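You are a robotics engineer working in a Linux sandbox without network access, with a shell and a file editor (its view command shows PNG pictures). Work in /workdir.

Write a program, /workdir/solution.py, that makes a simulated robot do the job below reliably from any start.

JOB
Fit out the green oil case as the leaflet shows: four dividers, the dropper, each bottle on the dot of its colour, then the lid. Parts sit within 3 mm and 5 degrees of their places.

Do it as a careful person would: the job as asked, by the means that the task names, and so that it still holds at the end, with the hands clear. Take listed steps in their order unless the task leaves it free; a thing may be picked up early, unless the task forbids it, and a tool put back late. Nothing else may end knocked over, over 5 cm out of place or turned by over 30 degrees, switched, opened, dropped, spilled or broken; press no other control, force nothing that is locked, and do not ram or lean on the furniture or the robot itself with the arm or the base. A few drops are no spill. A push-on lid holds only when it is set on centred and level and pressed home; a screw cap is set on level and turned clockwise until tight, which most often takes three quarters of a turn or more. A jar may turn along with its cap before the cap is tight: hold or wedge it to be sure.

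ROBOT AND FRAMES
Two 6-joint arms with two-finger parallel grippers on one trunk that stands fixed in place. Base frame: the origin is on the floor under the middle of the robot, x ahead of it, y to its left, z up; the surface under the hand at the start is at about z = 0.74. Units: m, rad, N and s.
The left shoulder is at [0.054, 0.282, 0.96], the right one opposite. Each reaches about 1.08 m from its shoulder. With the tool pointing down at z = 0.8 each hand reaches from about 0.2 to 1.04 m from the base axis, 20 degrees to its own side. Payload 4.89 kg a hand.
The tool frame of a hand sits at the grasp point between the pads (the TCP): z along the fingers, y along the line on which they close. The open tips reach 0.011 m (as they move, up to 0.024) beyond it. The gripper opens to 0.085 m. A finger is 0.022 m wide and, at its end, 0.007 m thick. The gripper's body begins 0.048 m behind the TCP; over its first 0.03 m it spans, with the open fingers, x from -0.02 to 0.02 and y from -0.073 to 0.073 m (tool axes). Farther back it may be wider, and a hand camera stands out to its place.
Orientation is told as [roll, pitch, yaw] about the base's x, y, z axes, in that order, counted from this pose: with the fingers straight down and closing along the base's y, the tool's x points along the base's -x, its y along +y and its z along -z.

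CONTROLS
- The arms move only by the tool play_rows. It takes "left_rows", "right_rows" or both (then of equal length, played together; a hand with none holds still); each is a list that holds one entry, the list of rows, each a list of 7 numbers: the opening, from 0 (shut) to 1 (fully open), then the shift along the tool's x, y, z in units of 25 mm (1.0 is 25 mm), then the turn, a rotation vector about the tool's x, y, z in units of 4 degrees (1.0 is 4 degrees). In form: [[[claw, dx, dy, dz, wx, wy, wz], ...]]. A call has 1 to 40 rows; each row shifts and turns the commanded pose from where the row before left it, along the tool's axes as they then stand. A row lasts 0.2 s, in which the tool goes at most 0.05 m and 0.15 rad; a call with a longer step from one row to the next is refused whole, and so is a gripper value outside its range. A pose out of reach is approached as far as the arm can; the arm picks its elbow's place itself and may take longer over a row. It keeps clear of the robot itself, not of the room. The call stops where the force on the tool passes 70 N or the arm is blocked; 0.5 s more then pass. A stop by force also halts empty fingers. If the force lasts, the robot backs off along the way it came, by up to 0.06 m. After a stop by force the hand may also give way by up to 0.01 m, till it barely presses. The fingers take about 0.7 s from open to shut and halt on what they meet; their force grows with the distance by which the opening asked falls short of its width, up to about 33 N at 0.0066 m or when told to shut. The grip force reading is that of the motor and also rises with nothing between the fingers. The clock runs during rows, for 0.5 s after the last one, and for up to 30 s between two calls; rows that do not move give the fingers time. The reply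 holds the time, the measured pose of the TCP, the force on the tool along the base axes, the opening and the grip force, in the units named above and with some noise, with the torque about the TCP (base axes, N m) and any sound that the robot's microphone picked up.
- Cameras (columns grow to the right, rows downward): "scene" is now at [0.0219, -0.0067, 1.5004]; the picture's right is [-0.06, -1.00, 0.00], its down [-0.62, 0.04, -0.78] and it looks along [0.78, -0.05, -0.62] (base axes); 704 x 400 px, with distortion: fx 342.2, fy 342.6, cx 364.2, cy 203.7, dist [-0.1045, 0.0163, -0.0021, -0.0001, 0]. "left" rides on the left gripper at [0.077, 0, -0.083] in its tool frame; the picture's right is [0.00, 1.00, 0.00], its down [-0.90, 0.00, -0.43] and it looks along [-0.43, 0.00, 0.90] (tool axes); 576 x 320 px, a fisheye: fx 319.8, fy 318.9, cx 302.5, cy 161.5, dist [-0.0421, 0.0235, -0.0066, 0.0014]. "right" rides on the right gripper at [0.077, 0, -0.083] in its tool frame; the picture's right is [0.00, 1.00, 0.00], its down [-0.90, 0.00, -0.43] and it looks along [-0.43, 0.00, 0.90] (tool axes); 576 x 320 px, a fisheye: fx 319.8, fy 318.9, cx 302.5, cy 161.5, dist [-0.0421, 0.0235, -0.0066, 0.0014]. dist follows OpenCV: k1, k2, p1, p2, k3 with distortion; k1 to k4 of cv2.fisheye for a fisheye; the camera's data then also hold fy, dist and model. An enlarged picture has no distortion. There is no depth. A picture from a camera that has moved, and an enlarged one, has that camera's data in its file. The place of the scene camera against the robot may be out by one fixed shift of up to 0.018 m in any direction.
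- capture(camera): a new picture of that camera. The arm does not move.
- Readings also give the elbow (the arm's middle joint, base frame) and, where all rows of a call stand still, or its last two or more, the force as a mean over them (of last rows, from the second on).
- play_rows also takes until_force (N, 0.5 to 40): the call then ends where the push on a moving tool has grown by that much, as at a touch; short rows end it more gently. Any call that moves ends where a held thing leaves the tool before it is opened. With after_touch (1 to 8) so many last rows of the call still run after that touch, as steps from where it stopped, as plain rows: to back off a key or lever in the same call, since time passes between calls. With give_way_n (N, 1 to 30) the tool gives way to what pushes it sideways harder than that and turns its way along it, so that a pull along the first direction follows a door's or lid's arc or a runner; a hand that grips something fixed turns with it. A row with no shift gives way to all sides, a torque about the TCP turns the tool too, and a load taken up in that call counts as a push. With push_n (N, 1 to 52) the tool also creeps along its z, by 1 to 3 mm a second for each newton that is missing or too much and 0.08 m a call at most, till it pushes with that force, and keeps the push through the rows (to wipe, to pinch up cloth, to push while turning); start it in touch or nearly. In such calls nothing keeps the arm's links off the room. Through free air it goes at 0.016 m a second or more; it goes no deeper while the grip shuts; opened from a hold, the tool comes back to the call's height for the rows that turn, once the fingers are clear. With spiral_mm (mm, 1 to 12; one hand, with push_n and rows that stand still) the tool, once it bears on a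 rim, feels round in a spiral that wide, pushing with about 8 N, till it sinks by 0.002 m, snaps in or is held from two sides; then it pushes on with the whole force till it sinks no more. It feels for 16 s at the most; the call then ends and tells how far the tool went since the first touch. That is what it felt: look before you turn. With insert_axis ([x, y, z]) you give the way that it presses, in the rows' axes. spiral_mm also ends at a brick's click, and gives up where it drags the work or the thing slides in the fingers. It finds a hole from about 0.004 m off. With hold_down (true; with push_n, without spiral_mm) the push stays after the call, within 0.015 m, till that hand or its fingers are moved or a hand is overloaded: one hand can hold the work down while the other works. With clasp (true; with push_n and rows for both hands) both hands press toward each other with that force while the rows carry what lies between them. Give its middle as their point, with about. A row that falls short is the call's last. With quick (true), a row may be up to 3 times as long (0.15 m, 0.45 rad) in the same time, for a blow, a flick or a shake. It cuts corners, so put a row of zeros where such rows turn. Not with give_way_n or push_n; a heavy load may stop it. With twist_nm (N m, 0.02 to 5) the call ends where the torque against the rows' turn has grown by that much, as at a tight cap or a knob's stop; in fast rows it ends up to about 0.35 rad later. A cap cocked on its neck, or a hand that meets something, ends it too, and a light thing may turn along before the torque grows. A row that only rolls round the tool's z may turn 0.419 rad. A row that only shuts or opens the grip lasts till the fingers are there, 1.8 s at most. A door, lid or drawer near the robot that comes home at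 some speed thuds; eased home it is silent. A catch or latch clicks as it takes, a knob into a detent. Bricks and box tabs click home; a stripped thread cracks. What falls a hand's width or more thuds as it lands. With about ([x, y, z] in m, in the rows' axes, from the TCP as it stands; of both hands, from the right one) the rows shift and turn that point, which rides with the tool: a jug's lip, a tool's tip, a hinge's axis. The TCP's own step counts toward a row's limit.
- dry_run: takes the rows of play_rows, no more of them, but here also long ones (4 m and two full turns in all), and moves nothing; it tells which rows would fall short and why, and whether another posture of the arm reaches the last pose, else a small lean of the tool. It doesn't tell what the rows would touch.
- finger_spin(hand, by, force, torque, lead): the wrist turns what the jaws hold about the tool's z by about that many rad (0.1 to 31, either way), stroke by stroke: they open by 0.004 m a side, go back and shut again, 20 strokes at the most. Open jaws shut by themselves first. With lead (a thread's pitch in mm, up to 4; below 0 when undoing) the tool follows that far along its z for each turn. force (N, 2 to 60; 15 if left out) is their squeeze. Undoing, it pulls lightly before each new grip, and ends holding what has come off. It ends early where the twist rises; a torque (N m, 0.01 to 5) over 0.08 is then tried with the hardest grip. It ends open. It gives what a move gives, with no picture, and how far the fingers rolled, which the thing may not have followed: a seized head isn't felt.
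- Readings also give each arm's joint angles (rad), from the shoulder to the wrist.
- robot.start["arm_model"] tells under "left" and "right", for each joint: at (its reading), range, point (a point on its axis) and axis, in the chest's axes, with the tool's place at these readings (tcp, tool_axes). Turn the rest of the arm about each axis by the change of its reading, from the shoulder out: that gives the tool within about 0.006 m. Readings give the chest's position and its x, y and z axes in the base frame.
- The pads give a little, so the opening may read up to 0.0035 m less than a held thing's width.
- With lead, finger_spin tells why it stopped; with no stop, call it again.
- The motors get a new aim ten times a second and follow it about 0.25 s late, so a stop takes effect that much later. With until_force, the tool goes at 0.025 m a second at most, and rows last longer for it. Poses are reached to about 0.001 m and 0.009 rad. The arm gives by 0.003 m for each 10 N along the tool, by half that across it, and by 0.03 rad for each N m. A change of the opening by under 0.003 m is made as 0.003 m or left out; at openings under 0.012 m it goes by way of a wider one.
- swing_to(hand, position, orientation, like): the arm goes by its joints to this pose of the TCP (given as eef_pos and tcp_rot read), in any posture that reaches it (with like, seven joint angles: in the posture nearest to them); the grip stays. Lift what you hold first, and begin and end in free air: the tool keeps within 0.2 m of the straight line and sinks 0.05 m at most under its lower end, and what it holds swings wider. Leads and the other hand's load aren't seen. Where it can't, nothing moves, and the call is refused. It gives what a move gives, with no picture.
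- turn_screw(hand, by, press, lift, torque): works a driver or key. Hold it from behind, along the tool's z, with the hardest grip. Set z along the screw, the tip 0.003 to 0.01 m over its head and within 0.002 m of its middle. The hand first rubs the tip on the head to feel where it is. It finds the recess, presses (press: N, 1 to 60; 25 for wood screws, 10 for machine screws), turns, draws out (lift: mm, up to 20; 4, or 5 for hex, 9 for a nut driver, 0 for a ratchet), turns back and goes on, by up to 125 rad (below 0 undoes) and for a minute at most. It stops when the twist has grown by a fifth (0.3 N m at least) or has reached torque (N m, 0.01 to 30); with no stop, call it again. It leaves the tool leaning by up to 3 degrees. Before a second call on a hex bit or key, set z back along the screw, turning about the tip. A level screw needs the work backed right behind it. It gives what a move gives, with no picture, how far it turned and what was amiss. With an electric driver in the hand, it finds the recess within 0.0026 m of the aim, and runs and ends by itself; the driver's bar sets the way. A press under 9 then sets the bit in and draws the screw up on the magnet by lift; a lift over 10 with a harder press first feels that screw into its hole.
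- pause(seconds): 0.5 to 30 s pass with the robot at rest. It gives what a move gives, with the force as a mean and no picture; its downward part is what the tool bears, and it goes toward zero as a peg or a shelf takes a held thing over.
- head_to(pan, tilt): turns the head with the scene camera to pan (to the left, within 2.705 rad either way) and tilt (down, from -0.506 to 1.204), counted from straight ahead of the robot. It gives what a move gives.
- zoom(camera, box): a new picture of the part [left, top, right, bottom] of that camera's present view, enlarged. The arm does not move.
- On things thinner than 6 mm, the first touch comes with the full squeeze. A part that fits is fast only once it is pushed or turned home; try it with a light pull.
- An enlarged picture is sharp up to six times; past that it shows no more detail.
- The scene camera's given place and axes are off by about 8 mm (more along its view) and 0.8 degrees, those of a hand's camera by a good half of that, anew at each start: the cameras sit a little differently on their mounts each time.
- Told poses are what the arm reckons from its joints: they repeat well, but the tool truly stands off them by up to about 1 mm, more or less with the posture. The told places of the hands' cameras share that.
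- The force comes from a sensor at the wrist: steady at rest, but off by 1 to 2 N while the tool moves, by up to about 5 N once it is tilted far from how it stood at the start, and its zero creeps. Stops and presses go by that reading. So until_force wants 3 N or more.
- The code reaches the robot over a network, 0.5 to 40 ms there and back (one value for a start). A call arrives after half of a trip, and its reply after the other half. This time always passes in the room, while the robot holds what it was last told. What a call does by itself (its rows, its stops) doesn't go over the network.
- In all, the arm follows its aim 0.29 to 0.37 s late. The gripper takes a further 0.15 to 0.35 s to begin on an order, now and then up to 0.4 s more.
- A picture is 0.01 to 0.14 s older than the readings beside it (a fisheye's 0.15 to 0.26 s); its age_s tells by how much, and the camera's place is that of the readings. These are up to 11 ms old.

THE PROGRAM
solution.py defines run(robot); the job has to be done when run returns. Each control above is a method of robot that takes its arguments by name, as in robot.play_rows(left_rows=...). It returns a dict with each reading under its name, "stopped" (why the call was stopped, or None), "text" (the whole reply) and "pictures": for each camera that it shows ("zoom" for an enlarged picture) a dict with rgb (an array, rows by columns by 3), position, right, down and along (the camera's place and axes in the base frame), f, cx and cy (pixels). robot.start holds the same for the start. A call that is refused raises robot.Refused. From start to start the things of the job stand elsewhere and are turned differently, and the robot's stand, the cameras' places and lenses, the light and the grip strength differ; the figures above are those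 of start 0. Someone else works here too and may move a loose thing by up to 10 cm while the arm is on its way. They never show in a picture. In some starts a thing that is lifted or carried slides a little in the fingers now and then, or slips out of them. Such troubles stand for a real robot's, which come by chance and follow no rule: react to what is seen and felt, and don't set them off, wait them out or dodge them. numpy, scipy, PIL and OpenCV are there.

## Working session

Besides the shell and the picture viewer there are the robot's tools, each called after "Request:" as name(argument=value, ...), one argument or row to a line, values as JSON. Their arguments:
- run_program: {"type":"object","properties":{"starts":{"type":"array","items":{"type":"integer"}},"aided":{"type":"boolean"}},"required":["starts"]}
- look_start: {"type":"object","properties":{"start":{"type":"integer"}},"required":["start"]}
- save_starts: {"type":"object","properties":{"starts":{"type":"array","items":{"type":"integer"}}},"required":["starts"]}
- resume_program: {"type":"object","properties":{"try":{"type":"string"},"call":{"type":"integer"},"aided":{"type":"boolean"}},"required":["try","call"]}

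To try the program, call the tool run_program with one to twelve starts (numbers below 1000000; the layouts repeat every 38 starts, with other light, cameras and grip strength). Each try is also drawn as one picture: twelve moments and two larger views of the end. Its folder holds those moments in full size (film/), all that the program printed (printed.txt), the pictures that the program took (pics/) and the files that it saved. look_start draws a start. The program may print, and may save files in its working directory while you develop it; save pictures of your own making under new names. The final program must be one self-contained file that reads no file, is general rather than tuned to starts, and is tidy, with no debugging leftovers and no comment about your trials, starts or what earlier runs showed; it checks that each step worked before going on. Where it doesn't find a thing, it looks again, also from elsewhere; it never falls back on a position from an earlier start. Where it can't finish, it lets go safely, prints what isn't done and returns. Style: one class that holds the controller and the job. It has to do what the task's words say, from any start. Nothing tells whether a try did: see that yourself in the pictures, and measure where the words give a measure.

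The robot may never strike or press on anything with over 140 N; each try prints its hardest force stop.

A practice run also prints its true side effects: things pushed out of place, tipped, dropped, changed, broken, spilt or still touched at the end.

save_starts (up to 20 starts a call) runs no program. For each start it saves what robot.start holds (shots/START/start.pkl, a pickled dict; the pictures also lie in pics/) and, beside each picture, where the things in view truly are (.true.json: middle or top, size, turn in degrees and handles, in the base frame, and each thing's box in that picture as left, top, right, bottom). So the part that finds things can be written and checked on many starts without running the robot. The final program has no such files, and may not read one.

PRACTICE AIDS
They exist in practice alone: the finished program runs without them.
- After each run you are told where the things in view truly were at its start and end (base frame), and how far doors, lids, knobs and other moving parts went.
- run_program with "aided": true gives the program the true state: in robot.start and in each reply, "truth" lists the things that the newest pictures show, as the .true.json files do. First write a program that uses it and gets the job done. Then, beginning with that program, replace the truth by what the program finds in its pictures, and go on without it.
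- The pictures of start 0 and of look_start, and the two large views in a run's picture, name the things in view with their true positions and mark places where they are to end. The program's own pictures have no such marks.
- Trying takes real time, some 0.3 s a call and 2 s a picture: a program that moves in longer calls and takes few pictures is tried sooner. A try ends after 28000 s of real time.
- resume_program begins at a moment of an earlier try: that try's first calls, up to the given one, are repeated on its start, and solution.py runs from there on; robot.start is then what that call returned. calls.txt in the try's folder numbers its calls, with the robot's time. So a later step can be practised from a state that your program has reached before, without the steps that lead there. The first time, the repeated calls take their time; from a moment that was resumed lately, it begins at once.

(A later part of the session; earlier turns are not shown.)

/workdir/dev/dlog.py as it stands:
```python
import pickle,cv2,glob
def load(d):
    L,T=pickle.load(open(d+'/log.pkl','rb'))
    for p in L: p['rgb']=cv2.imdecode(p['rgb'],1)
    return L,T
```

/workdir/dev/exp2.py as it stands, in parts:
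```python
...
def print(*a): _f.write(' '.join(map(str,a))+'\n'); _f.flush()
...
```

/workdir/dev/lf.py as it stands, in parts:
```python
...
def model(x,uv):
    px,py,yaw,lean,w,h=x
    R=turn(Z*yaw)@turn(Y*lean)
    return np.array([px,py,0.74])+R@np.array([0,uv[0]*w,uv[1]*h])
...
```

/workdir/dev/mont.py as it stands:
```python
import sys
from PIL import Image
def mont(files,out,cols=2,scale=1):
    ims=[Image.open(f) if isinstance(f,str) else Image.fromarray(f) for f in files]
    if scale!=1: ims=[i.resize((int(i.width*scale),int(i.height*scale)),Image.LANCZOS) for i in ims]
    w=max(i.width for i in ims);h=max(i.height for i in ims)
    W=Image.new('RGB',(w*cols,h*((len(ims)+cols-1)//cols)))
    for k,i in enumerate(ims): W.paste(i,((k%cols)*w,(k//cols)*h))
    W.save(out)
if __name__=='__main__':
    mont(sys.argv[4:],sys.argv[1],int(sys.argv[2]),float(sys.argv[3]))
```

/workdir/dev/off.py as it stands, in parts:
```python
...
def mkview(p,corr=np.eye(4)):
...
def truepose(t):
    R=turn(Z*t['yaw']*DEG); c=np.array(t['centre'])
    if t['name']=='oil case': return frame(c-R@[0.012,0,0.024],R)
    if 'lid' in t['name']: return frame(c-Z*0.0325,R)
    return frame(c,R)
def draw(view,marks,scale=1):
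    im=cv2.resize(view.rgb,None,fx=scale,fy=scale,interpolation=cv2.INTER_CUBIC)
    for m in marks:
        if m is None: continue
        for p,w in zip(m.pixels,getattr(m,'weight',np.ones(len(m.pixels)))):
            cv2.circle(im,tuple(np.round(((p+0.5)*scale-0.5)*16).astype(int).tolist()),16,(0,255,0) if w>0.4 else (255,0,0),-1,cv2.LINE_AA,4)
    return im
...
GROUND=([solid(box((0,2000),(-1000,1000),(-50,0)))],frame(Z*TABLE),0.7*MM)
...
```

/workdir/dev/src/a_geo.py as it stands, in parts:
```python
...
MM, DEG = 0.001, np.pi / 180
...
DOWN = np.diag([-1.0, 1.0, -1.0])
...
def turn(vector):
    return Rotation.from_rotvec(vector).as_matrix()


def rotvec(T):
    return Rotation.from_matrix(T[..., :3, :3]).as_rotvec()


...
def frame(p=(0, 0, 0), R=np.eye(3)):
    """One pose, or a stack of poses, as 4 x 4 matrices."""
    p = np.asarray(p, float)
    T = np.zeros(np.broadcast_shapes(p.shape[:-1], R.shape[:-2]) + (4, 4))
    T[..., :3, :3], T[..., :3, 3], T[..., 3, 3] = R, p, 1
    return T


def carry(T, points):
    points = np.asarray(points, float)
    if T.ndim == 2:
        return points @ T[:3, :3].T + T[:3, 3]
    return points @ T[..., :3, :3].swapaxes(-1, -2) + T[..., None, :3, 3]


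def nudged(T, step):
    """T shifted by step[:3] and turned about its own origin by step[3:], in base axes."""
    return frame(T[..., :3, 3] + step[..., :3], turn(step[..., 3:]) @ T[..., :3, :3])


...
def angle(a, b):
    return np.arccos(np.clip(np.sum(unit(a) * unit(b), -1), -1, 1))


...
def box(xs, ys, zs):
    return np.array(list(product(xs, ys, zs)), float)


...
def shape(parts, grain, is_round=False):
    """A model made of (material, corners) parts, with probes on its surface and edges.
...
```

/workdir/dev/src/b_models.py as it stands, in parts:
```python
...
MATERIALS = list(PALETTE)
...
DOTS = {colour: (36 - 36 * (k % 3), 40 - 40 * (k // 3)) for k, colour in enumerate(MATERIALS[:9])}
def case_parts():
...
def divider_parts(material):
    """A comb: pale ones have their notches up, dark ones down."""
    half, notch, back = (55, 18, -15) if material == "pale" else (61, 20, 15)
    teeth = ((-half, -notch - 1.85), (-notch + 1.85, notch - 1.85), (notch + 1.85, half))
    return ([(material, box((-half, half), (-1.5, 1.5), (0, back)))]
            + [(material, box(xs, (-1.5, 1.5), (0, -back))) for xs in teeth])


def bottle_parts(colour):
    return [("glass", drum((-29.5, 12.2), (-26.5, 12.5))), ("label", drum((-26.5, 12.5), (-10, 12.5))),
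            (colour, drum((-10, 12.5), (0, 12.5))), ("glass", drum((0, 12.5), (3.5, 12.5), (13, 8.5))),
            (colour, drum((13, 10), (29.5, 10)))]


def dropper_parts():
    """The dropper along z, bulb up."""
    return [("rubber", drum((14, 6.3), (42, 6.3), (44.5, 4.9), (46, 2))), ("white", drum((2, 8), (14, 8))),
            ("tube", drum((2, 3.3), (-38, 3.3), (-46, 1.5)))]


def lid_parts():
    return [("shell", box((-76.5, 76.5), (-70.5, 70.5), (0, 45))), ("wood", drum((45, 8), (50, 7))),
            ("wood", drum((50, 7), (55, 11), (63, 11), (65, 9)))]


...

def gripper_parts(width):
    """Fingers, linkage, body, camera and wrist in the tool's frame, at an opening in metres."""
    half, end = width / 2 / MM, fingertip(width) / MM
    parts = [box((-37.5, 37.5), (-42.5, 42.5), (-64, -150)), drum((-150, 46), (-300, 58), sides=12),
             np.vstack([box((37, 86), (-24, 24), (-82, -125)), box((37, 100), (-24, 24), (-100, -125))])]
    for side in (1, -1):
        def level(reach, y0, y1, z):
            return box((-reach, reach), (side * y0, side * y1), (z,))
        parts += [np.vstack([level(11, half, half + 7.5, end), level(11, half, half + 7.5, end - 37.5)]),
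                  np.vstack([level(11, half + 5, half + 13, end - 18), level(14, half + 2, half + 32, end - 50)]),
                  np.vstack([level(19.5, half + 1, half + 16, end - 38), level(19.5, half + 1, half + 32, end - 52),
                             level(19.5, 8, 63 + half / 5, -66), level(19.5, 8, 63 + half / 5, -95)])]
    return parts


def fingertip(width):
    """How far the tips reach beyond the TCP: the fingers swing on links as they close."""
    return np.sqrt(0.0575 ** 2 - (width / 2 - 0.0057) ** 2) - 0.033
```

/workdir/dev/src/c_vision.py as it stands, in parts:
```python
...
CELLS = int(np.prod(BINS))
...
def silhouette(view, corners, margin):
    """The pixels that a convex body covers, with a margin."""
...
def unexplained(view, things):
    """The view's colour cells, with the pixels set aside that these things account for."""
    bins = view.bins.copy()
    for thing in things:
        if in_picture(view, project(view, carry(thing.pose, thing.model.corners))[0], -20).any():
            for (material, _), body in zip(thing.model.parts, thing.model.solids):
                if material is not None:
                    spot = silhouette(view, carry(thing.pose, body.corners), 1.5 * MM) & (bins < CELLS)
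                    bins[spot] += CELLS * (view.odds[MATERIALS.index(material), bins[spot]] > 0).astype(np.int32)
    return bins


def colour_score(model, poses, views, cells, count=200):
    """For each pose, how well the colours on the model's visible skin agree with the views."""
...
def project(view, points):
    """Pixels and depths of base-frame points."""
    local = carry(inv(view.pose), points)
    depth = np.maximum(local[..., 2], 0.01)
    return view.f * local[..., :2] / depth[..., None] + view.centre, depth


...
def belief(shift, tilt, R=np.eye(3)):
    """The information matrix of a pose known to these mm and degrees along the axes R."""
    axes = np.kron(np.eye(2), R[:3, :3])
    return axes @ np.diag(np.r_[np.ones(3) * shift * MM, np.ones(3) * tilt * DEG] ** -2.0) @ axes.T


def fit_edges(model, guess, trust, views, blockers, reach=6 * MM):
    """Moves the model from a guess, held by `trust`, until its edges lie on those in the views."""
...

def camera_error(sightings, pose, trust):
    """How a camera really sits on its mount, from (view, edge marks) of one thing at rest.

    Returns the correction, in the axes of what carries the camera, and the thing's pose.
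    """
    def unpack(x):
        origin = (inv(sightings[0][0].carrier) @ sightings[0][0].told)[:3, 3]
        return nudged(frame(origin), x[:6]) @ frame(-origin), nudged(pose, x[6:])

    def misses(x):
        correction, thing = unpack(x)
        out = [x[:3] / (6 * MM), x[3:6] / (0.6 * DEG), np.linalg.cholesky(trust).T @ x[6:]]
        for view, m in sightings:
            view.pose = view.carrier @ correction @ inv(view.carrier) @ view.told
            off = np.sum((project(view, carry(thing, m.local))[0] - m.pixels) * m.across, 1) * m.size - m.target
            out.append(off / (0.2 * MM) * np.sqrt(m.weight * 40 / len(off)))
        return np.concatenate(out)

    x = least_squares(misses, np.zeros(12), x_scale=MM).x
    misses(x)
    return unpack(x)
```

View /workdir/view/a.png

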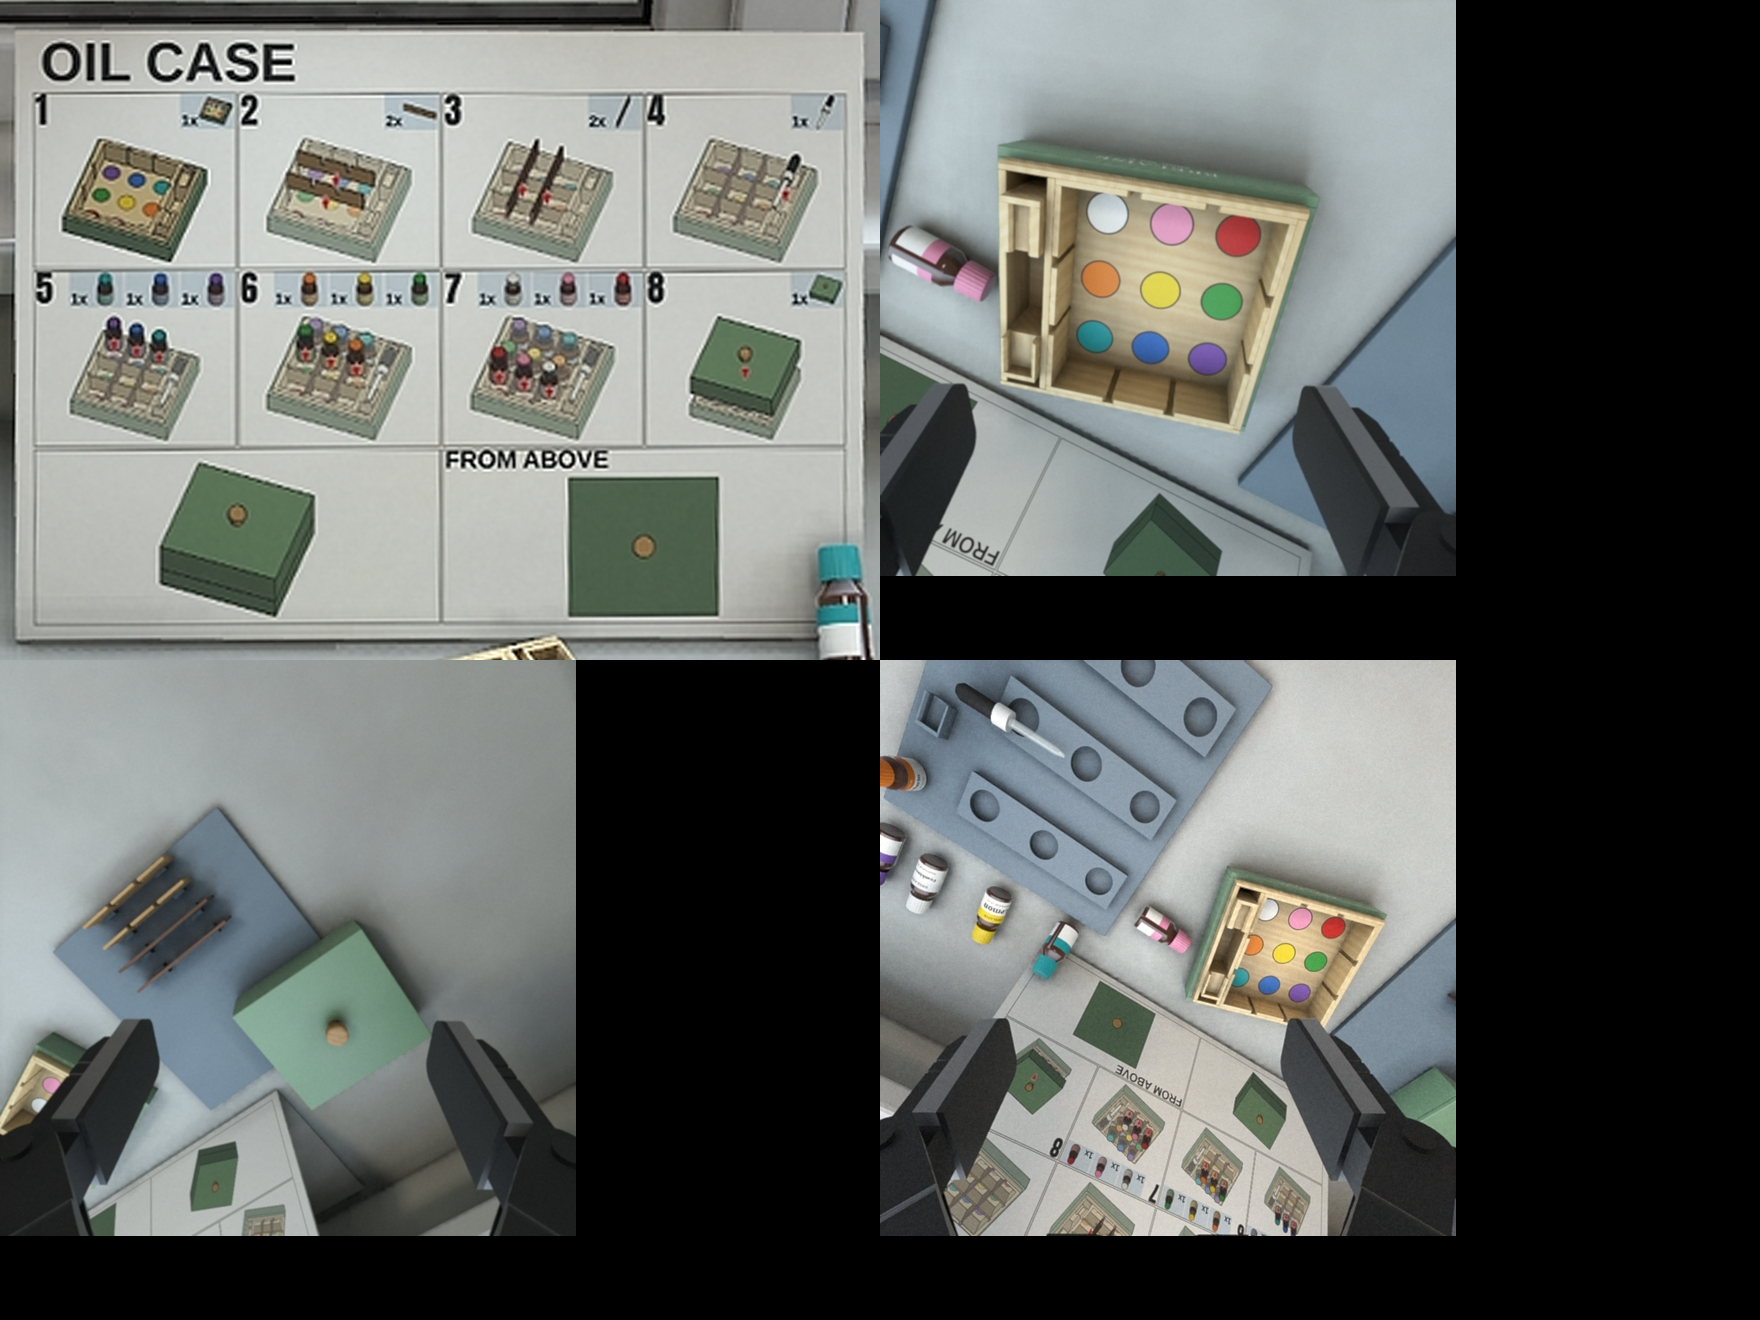

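```bash
cd /workdir/dev; python3 - <<'E'
import re
p='src/b_models.py'; s=open(p).read()
s=s.replace('''def gripper_parts(width):''','''def leaflet_parts():
    """The leaning leaflet, seen by its lowest row of drawings, on its stand."""
    def sheet(outline, front=0):
        return np.array([(x, y, z) for x in (front, 3) for y, z in outline]) * LS @ turn(Y * 30 * DEG).T
    return [("paper", sheet(product((-212, 212), (0, 96)))), (None, sheet(product((-212, 212), (96, 304)))),
            ("print", sheet(product((-65, -140), (12, 81)), -0.3)),
            ("print", sheet([(120, 89), (62, 73), (63, 50), (82, 12), (140, 34), (140, 48)], -0.3)),
            (None, box((8, 150), (-205, 205), (0, 4)))]
LS=1.0


def gripper_parts(width):''')
open(p,'w').write(s)

p='src/c_vision.py'; s=open(p).read()
s=s.replace('''                if material is not None:
                    spot = silhouette(view, carry(thing.pose, body.corners), 1.5 * MM) & (bins < CELLS)
                    bins[spot] += CELLS * (view.odds[MATERIALS.index(material), bins[spot]] > 0).astype(np.int32)
''','''                spot = silhouette(view, carry(thing.pose, body.corners), 1.5 * MM) & (bins < CELLS)
                if material is not None:
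                    bins[spot] += CELLS * (view.odds[MATERIALS.index(material), bins[spot]] > 0).astype(np.int32)
                elif body.corners[:, 2].min() > 0.05:
                    bins[spot] = 2 * CELLS
''')
i=s.index('def camera_error')
s=s[:i]+'''def camera_error(sightings, trust):
    """How a camera really sits on its mount, from (view, edge marks, pose) of things at rest.

    Returns the correction, in the axes of what carries the camera, and the step by which the
    poses, held by `trust`, are out.
    """
    origin = (inv(sightings[0][0].carrier) @ sightings[0][0].told)[:3, 3]

    def correction(x):
        return nudged(frame(origin), x[:6]) @ frame(-origin)

    def misses(x):
        out = [x[:3] / (8 * MM), x[3:6] / (0.7 * DEG), np.linalg.cholesky(trust).T @ x[6:]]
        for view, m, pose in sightings:
            moved = SimpleNamespace(pose=view.carrier @ correction(x) @ inv(view.carrier) @ view.told, f=view.f, centre=view.centre)
            off = np.sum((project(moved, carry(nudged(pose, x[6:]), m.local))[0] - m.pixels) * m.across, 1) * m.size - m.target
            out.append(off / (0.2 * MM) * np.sqrt(m.weight * min(1, 40 / len(off))))
        return np.concatenate(out)

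    x = least_squares(misses, np.zeros(12), x_scale=MM, loss="soft_l1", f_scale=1.5).x
    return correction(x), x[6:]


'''
open(p,'w').write(s)
E
cat > lf2.py <<'E'
from off import *
import off
L,T,lens,mount=pickle.load(open('../runs/011_start12/log.pkl','rb'))
def tool(st,h): return frame(st[h+'_eef_pos'],Rotation.from_euler('xyz',st[h+'_tcp_rot']).as_matrix()@DOWN)
V=[]
for p in L:
    p['rgb']=cv2.imdecode(p['rgb'],1)
    if p['cam']!='scene': p['tool']=tool(p['state'],p['cam']); p['width']=p['state'][p['cam']+'_width']
    V.append(mkview(p))
S=shape(case_parts(),3)
for h in ('left','right'):
    vs=[v for v in V if v.cam==h and v.tag=='case']; P=truepose(T['oil case'])
    for it in range(2):
        fs=[fit_edges(S,P,belief(8,(0.7,0.7,2)) if it==0 else belief(1,0.3),[v],[GROUND],10*MM if it==0 else 3*MM) for v in vs]
        corr,st=camera_error([(v,f.marks[0],P) for v,f in zip(vs,fs)],belief((20,20,1),(0.2,0.2,5))); P=nudged(P,st)
        for v in V:
            if v.cam==h: v.pose=v.tool@corr@inv(v.tool)@v.told
    print(h,np.round((P-truepose(T['oil case']))[:3,3]*1000,2),[round(f.support,2) for f in fs])
hv=[v for v in V if v.cam!='scene']
for ls in (0.93,0.95,0.97,0.99,1.01):
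    off.LS=ls; M=shape(leaflet_parts(),5)
    best=max((fit_edges(M,frame((x,-0.075,0.74)),belief((15,15,4),(0.2,2,2)),hv,[],10*MM) for x in (0.975,0.99)),key=lambda f:f.support)
    print(ls,round(best.support,3),best.count,np.round(best.pose[:3,3],4),np.round(rotvec(best.pose)/DEG,2))
    if ls==0.95: B=best
mont([draw(hv[k],[B.marks[k]]) for k in (0,5,7,11,12,13)],'../view/a.png',3)
E
python3 lf2.py
```

```text
left [-1.4   0.23 -0.5 ] [np.float64(0.78), np.float64(0.79), np.float64(0.81), np.float64(0.81), np.float64(0.81)]
right [-1.34  0.83  0.3 ] [np.float64(0.79), np.float64(0.79), np.float64(0.8), np.float64(0.84), np.float64(0.85)]Traceback (most recent call last):
  File "/workdir/dev/lf2.py", line 21, in <module>
    off.LS=ls; M=shape(leaflet_parts(),5)
                 ~~~~~^^^^^^^^^^^^^^^^^^^
  File "src", line 124, in shape
  File "src", line 77, in solid
  File "scipy/spatial/_qhull.pyx", line 2492, in scipy.spatial._qhull.ConvexHull.__init__
  File "scipy/spatial/_qhull.pyx", line 356, in scipy.spatial._qhull._Qhull.__init__
scipy.spatial._qhull.QhullError: QH6154 Qhull precision error: Initial simplex is flat (facet 1 is coplanar with the interior point)

While executing:  | qhull i Qt
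Options selected for Qhull 2020.2.r 2020/08/31:
  run-id 1305968217  incidence  Qtriangulate  _pre-merge  _zero-centrum
  _max-width 0.39  Error-roundoff 2.6e-16  _one-merge 1.8e-15
  _near-inside 9e-15  Visible-distance 5.2e-16  U-max-coplanar 5.2e-16
  Width-outside 1e-15  _wide-facet 3.1e-15  _maxoutside 2.1e-15

The input to qhull appears to be less than 3 dimensional, or a
computation has overflowed.

Qhull could not construct a clearly convex simplex from points:
- p3(v4): 0.045   0.2 0.077
- p2(v3):     0   0.2     0
- p1(v2): 0.045  -0.2 0.077
- p0(v1):     0  -0.2     0

The center point is coplanar with a facet, or a vertex is coplanar
with a neighboring facet.  The maximum round off error for
computing distances is 2.6e-16.  The center point, facets and distances
to the center point are as follows:

center point  0.02232        0  0.03866

facet p2 p1 p0 distance=    0
facet p3 p1 p0 distance=    0
facet p3 p2 p0 distance=    0
facet p3 p2 p1 distance=    0

These points either have a maximum or minimum x-coordinate, or
they maximize the determinant for k coordinates.  Trial points
are first selected from points that maximize a coordinate.

The min and max coordinates for each dimension are:
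  0:         0   0.04464  difference= 0.04464
  1:   -0.1972    0.1972  difference= 0.3943
  2:         0   0.07732  difference= 0.07732

If the input should be full dimensional, you have several options that
may determine an initial simplex:
  - use 'QJ'  to joggle the input and make it full dimensional
  - use 'QbB' to scale the points to the unit cube
  - use 'QR0' to randomly rotate the input for different maximum points
  - use 'Qs'  to search all points for the initial simplex
  - use 'En'  to specify a maximum roundoff error less than 2.6e-16.
  - trace execution with 'T3' to see the determinant for each point.

If the input is lower dimensional:
  - use 'QJ' to joggle the input and make it full dimensional
  - use 'Qbk:0Bk:0' to delete coordinate k from the input.  You should
    pick the coordinate with the least range.  The hull will have the
    correct topology.
  - determine the flat containing the points, rotate the points
    into a coordinate plane, and delete the other coordinates.
  - add one or more points to make the input full dimensional.
```

```bash
cd /workdir/dev; sed -i 's/for x in (front, 3) for y, z in outline\]/for y, z in outline for x in (front, 3)]/' src/b_models.py; python3 lf2.py 2>&1 | tail -6
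```

```text
right [-1.34  0.83  0.3 ] [np.float64(0.79), np.float64(0.79), np.float64(0.8), np.float64(0.84), np.float64(0.85)]
0.93 0.545 1621 [ 0.983  -0.0786  0.744 ] [0.25 0.2  0.14]
0.95 0.592 1579 [ 0.9825 -0.0822  0.7446] [0.41 3.7  0.33]
0.97 0.634 1600 [ 0.9827 -0.0869  0.7443] [0.37 0.37 0.27]
0.99 0.586 1575 [ 0.9821 -0.0816  0.7451] [0.34 1.77 0.26]
1.01 0.622 1603 [ 0.9825 -0.087   0.7446] [ 0.51 -1.33  0.4 ]
```

View /workdir/view/a.png

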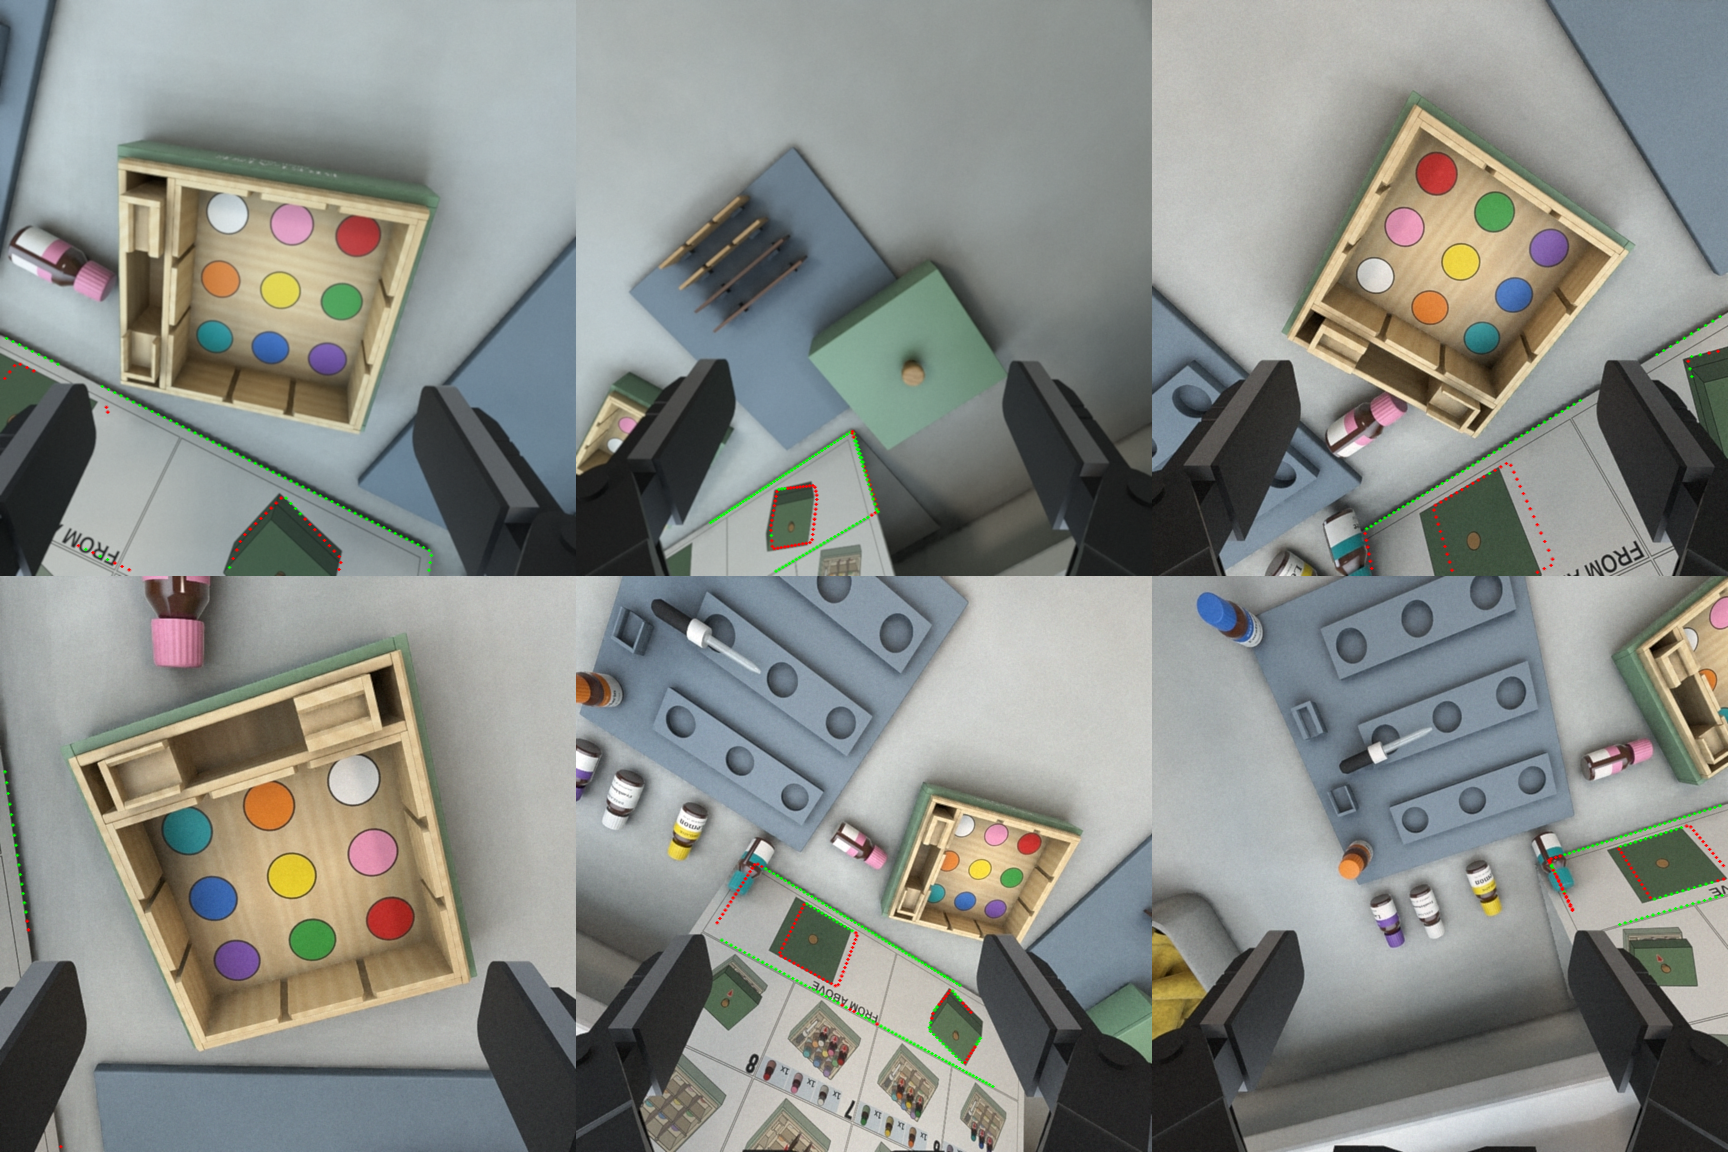

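```bash
cd /workdir/dev; cat >> lf2.py <<'E'
F=frame((0.9826,-0.087,0.7445),turn(Z*0.3*DEG)@turn(Y*30*DEG))
yy,zz=np.meshgrid(np.arange(230,-230,-1/3),np.arange(110,-10,-1/3))
out=[]
for k in (0,5,12):
    v=hv[k]; uv=project(v,carry(F,np.c_[0*yy.ravel(),yy.ravel(),zz.ravel()]*MM))[0].reshape(*yy.shape,2).astype(np.float32)
    o=cv2.remap(v.rgb,uv,None,cv2.INTER_CUBIC)
    for pl in ([(210,0),(-210,0),(-210,94),(210,94)],[(-64,12),(-139,12),(-139,80),(-64,80)],[(119,88),(61,72),(62,49),(81,12),(139,34),(139,47)]):
        cv2.polylines(o,[np.array([((230-y)*3,(110-z)*3) for y,z in pl],np.int32)],True,(255,0,0),1)
    out.append(o)
mont(out,'../view/a.png',1)
E
sed -i 's/for ls in (0.93,0.95,0.97,0.99,1.01)/for ls in (0.95,)/' lf2.py; python3 lf2.py | tail -1
```

```text
0.95 0.592 1579 [ 0.9825 -0.0822  0.7446] [0.41 3.7  0.33]
```

View /workdir/view/a.png

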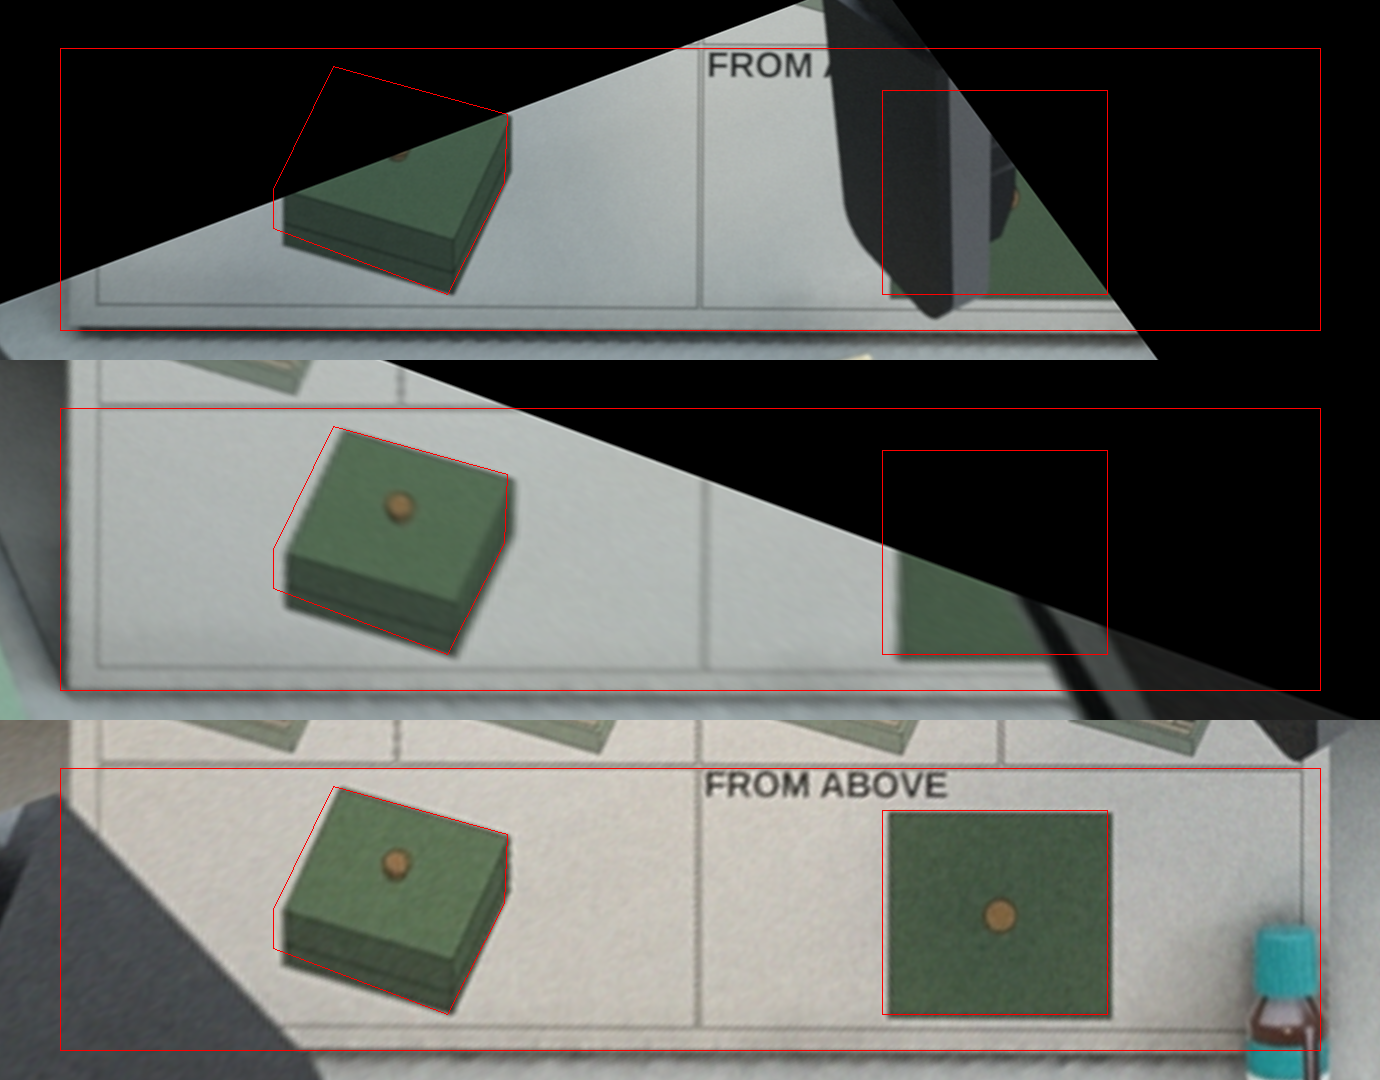

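```bash
cd /workdir/dev; python3 - <<'E'
p='src/b_models.py'; s=open(p).read()
i=s.index('def leaflet_parts'); j=s.index('def gripper_parts')
s=s[:i]+'''def leaflet_parts():
    """The leaflet that leans back on its stand; it is known by its lowest row of drawings."""
    def sheet(outline, front=0):
        return np.array([(x, y, z) for y, z in outline for x in (front, 3)]) @ turn(Y * 30 * DEG).T + 5 * Z
    return [("paper", sheet(product((-210, 210), (0, 94)))), (None, sheet(product((-210, 210), (94, 300)))),
            ("print", sheet(product((-63, -137.7), (10, 78.7)), -0.3)),
            ("print", sheet([(120, 87), (63.7, 71.3), (63.7, 52.7), (82.7, 11), (139, 28), (139, 46.3)], -0.3)),
            (None, box((3, 150), (-210, 210), (0, 4)))]


'''+s[j:]
open(p,'w').write(s)
E
cat > src/d_things.py <<'E'
# ---------------------------------------------------------------- ways to take hold

def grip(point, lean, depth, width, cost, spin=0, side=0):
    """A tool pose in a thing's frame, with a point of the thing `depth` mm behind the fingertips."""
    R = turn(Z * spin * DEG) @ turn(Y * lean * DEG) @ DOWN
    back = np.array([side * MM, 0, fingertip(width * MM) - depth * MM])
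    return SimpleNamespace(tool=frame(np.array(point) * MM - R @ back, R), width=width * MM, cost=cost)


def side_grips(height, leans, bite, width, cost):
    """Grips on a round thing in which the pads reach no more than `bite` mm past its axis."""
    out = []
    for lean in np.outer(leans, (1, -1)).ravel():
        c, s = np.cos(lean * DEG), np.sin(lean * DEG)
        depth = max(3, (bite - 11 * abs(c)) / abs(s))
        side = np.sign(c * s) * max(0, 11 - (bite - depth * abs(s)) / max(abs(c), 0.01)) * (depth == 3)
        out.append(grip((0, 0, height), lean, depth, width, cost + 4 * (lean > 0), side=side))
    return out


def bottle_grips():
    cap = [grip((0, 0, z), lean, 4, 20, cost + 4 * (lean > 0)) for z, cost in ((19, 0), (23, 10)) for lean in (0, -15, 15)]
    cap += side_grips(19, (30, 37, 45, 53, 60), 9.5, 20, 0) + side_grips(21, (30, 45, 60), 7, 20, 20)
    cap += side_grips(21, (75, 90, 105, 120), 7, 20, 15)
    return cap + side_grips(-8, (45, 60, 75, 90, 105, 120, 135, 150), 8, 25, 5)


def dropper_grips():
    collar = side_grips(8, (90, 75, 105), 5, 16, 0) + side_grips(8, (60, 120, 45, 135, 35, 145), 5.3, 16, 15)
    return collar + [g for z in (22, 34) for g in side_grips(z, (90, 70, 110, 50, 130), 4, 12.6, z)]


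def divider_grips():
    return [grip((0, 0, 5), lean, 3, 3, 0) for lean in (0, -15, 15, -30, 30)]


def case_grips():
    """On the partition or on one of the walls."""
    walls = [((56, 0, 29), 90, 0), ((-56, 0, 35), 90, 25), ((12, 62, 35), 0, 30), ((12, -62, 35), 0, 30)]
    return [grip(point, lean, 3, 7, cost, spin + flip)
            for point, spin, cost in walls for flip in (0, 180) for lean in (0, -15, 15, -30, 30)]


def lid_grips():
    return [grip((0, 0, 57), lean, 5, 22, 0, spin) for spin in range(0, 180, 30) for lean in (0, -15, 15, -30, 30, -45, 45)]


def new_thing(name, parts, grain, freedom, tilts=(0,), grips=(), seat=None, turns=1):
    """A thing on the table.

    It rests at one of the `tilts`, is searched for in steps of `freedom` (mm, degrees), looks
    the same after each of so many `turns` about its z, and has its `seat` in the case's frame.
    """
    return SimpleNamespace(name=name, model=shape(parts, grain, turns > 2), tilts=tilts, grips=grips, seat=seat,
                           freedom=np.array(freedom) * np.repeat((MM, DEG), 3), flat=not any(freedom[3:5]),
                           symmetry=frame(R=turn(Z * np.arange(turns)[:, None] * 2 * np.pi / turns)),
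                           pose=None, found=False, in_case=None, done=False)


def leaflet_steps():
    """The parts that go into the case, step by step; within a step their order is free."""
    def divider(material, at, spin):
        return new_thing(f"{material} divider", divider_parts(material), 2, (10, 10, 4, 2, 2, 10), (0, 90), divider_grips(),
                         frame(np.array([*at, 21]) * MM, turn(Z * spin * DEG)), 2)

    bottles = [new_thing(f"{colour} bottle", bottle_parts(colour), 2, (7, 7, 5, 15, 15, 25), (0, 0, 0, 90, 90, 90, 90, 50),
                         bottle_grips(), frame(np.array([*at, 36]) * MM), 24) for colour, at in DOTS.items()]
    dropper = new_thing("dropper", dropper_parts(), 1.5, (7, 7, 4, 5, 5, 20), (90, 90, 82, 95), dropper_grips(),
                        frame(np.array([69.4, 0, 46]) * MM, turn(-X * 90 * DEG)), 24)
    lid = new_thing("lid", lid_parts(), 3, (25, 25, 4, 3, 3, 20), (0,), lid_grips(), frame(np.array([12, 0, 29.5]) * MM), 2)
    return [[divider("pale", (0, y), 0) for y in (20, -20)], [divider("dark", (x, 0), 90) for x in (18, -18)],
            [dropper], bottles[:3], bottles[3:6], bottles[6:], [lid]]


def stand_in(thing, pose):
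    return SimpleNamespace(model=thing.model, pose=pose)


def deviation(thing, pose, goal):
    """How far a pose is from a goal, in metres and radians, the thing's symmetry aside."""
    if thing.model.round:
        return norm(pose[:3, 3] - goal[:3, 3]), angle(pose[:3, 2], goal[:3, 2])
    return norm(pose[:3, 3] - goal[:3, 3]), norm(rotvec(inv(goal @ thing.symmetry) @ pose), axis=1).min()


E
git -C /workdir status >/dev/null 2>&1 || echo nogit; mv src/d_things.py src/d1_things.py; mv src/d_arm.py src/d2_arm.py; ls src
```

```text
nogit
a_geo.py
b_models.py
c_vision.py
d1_things.py
d2_arm.py
e_ctl.py
```

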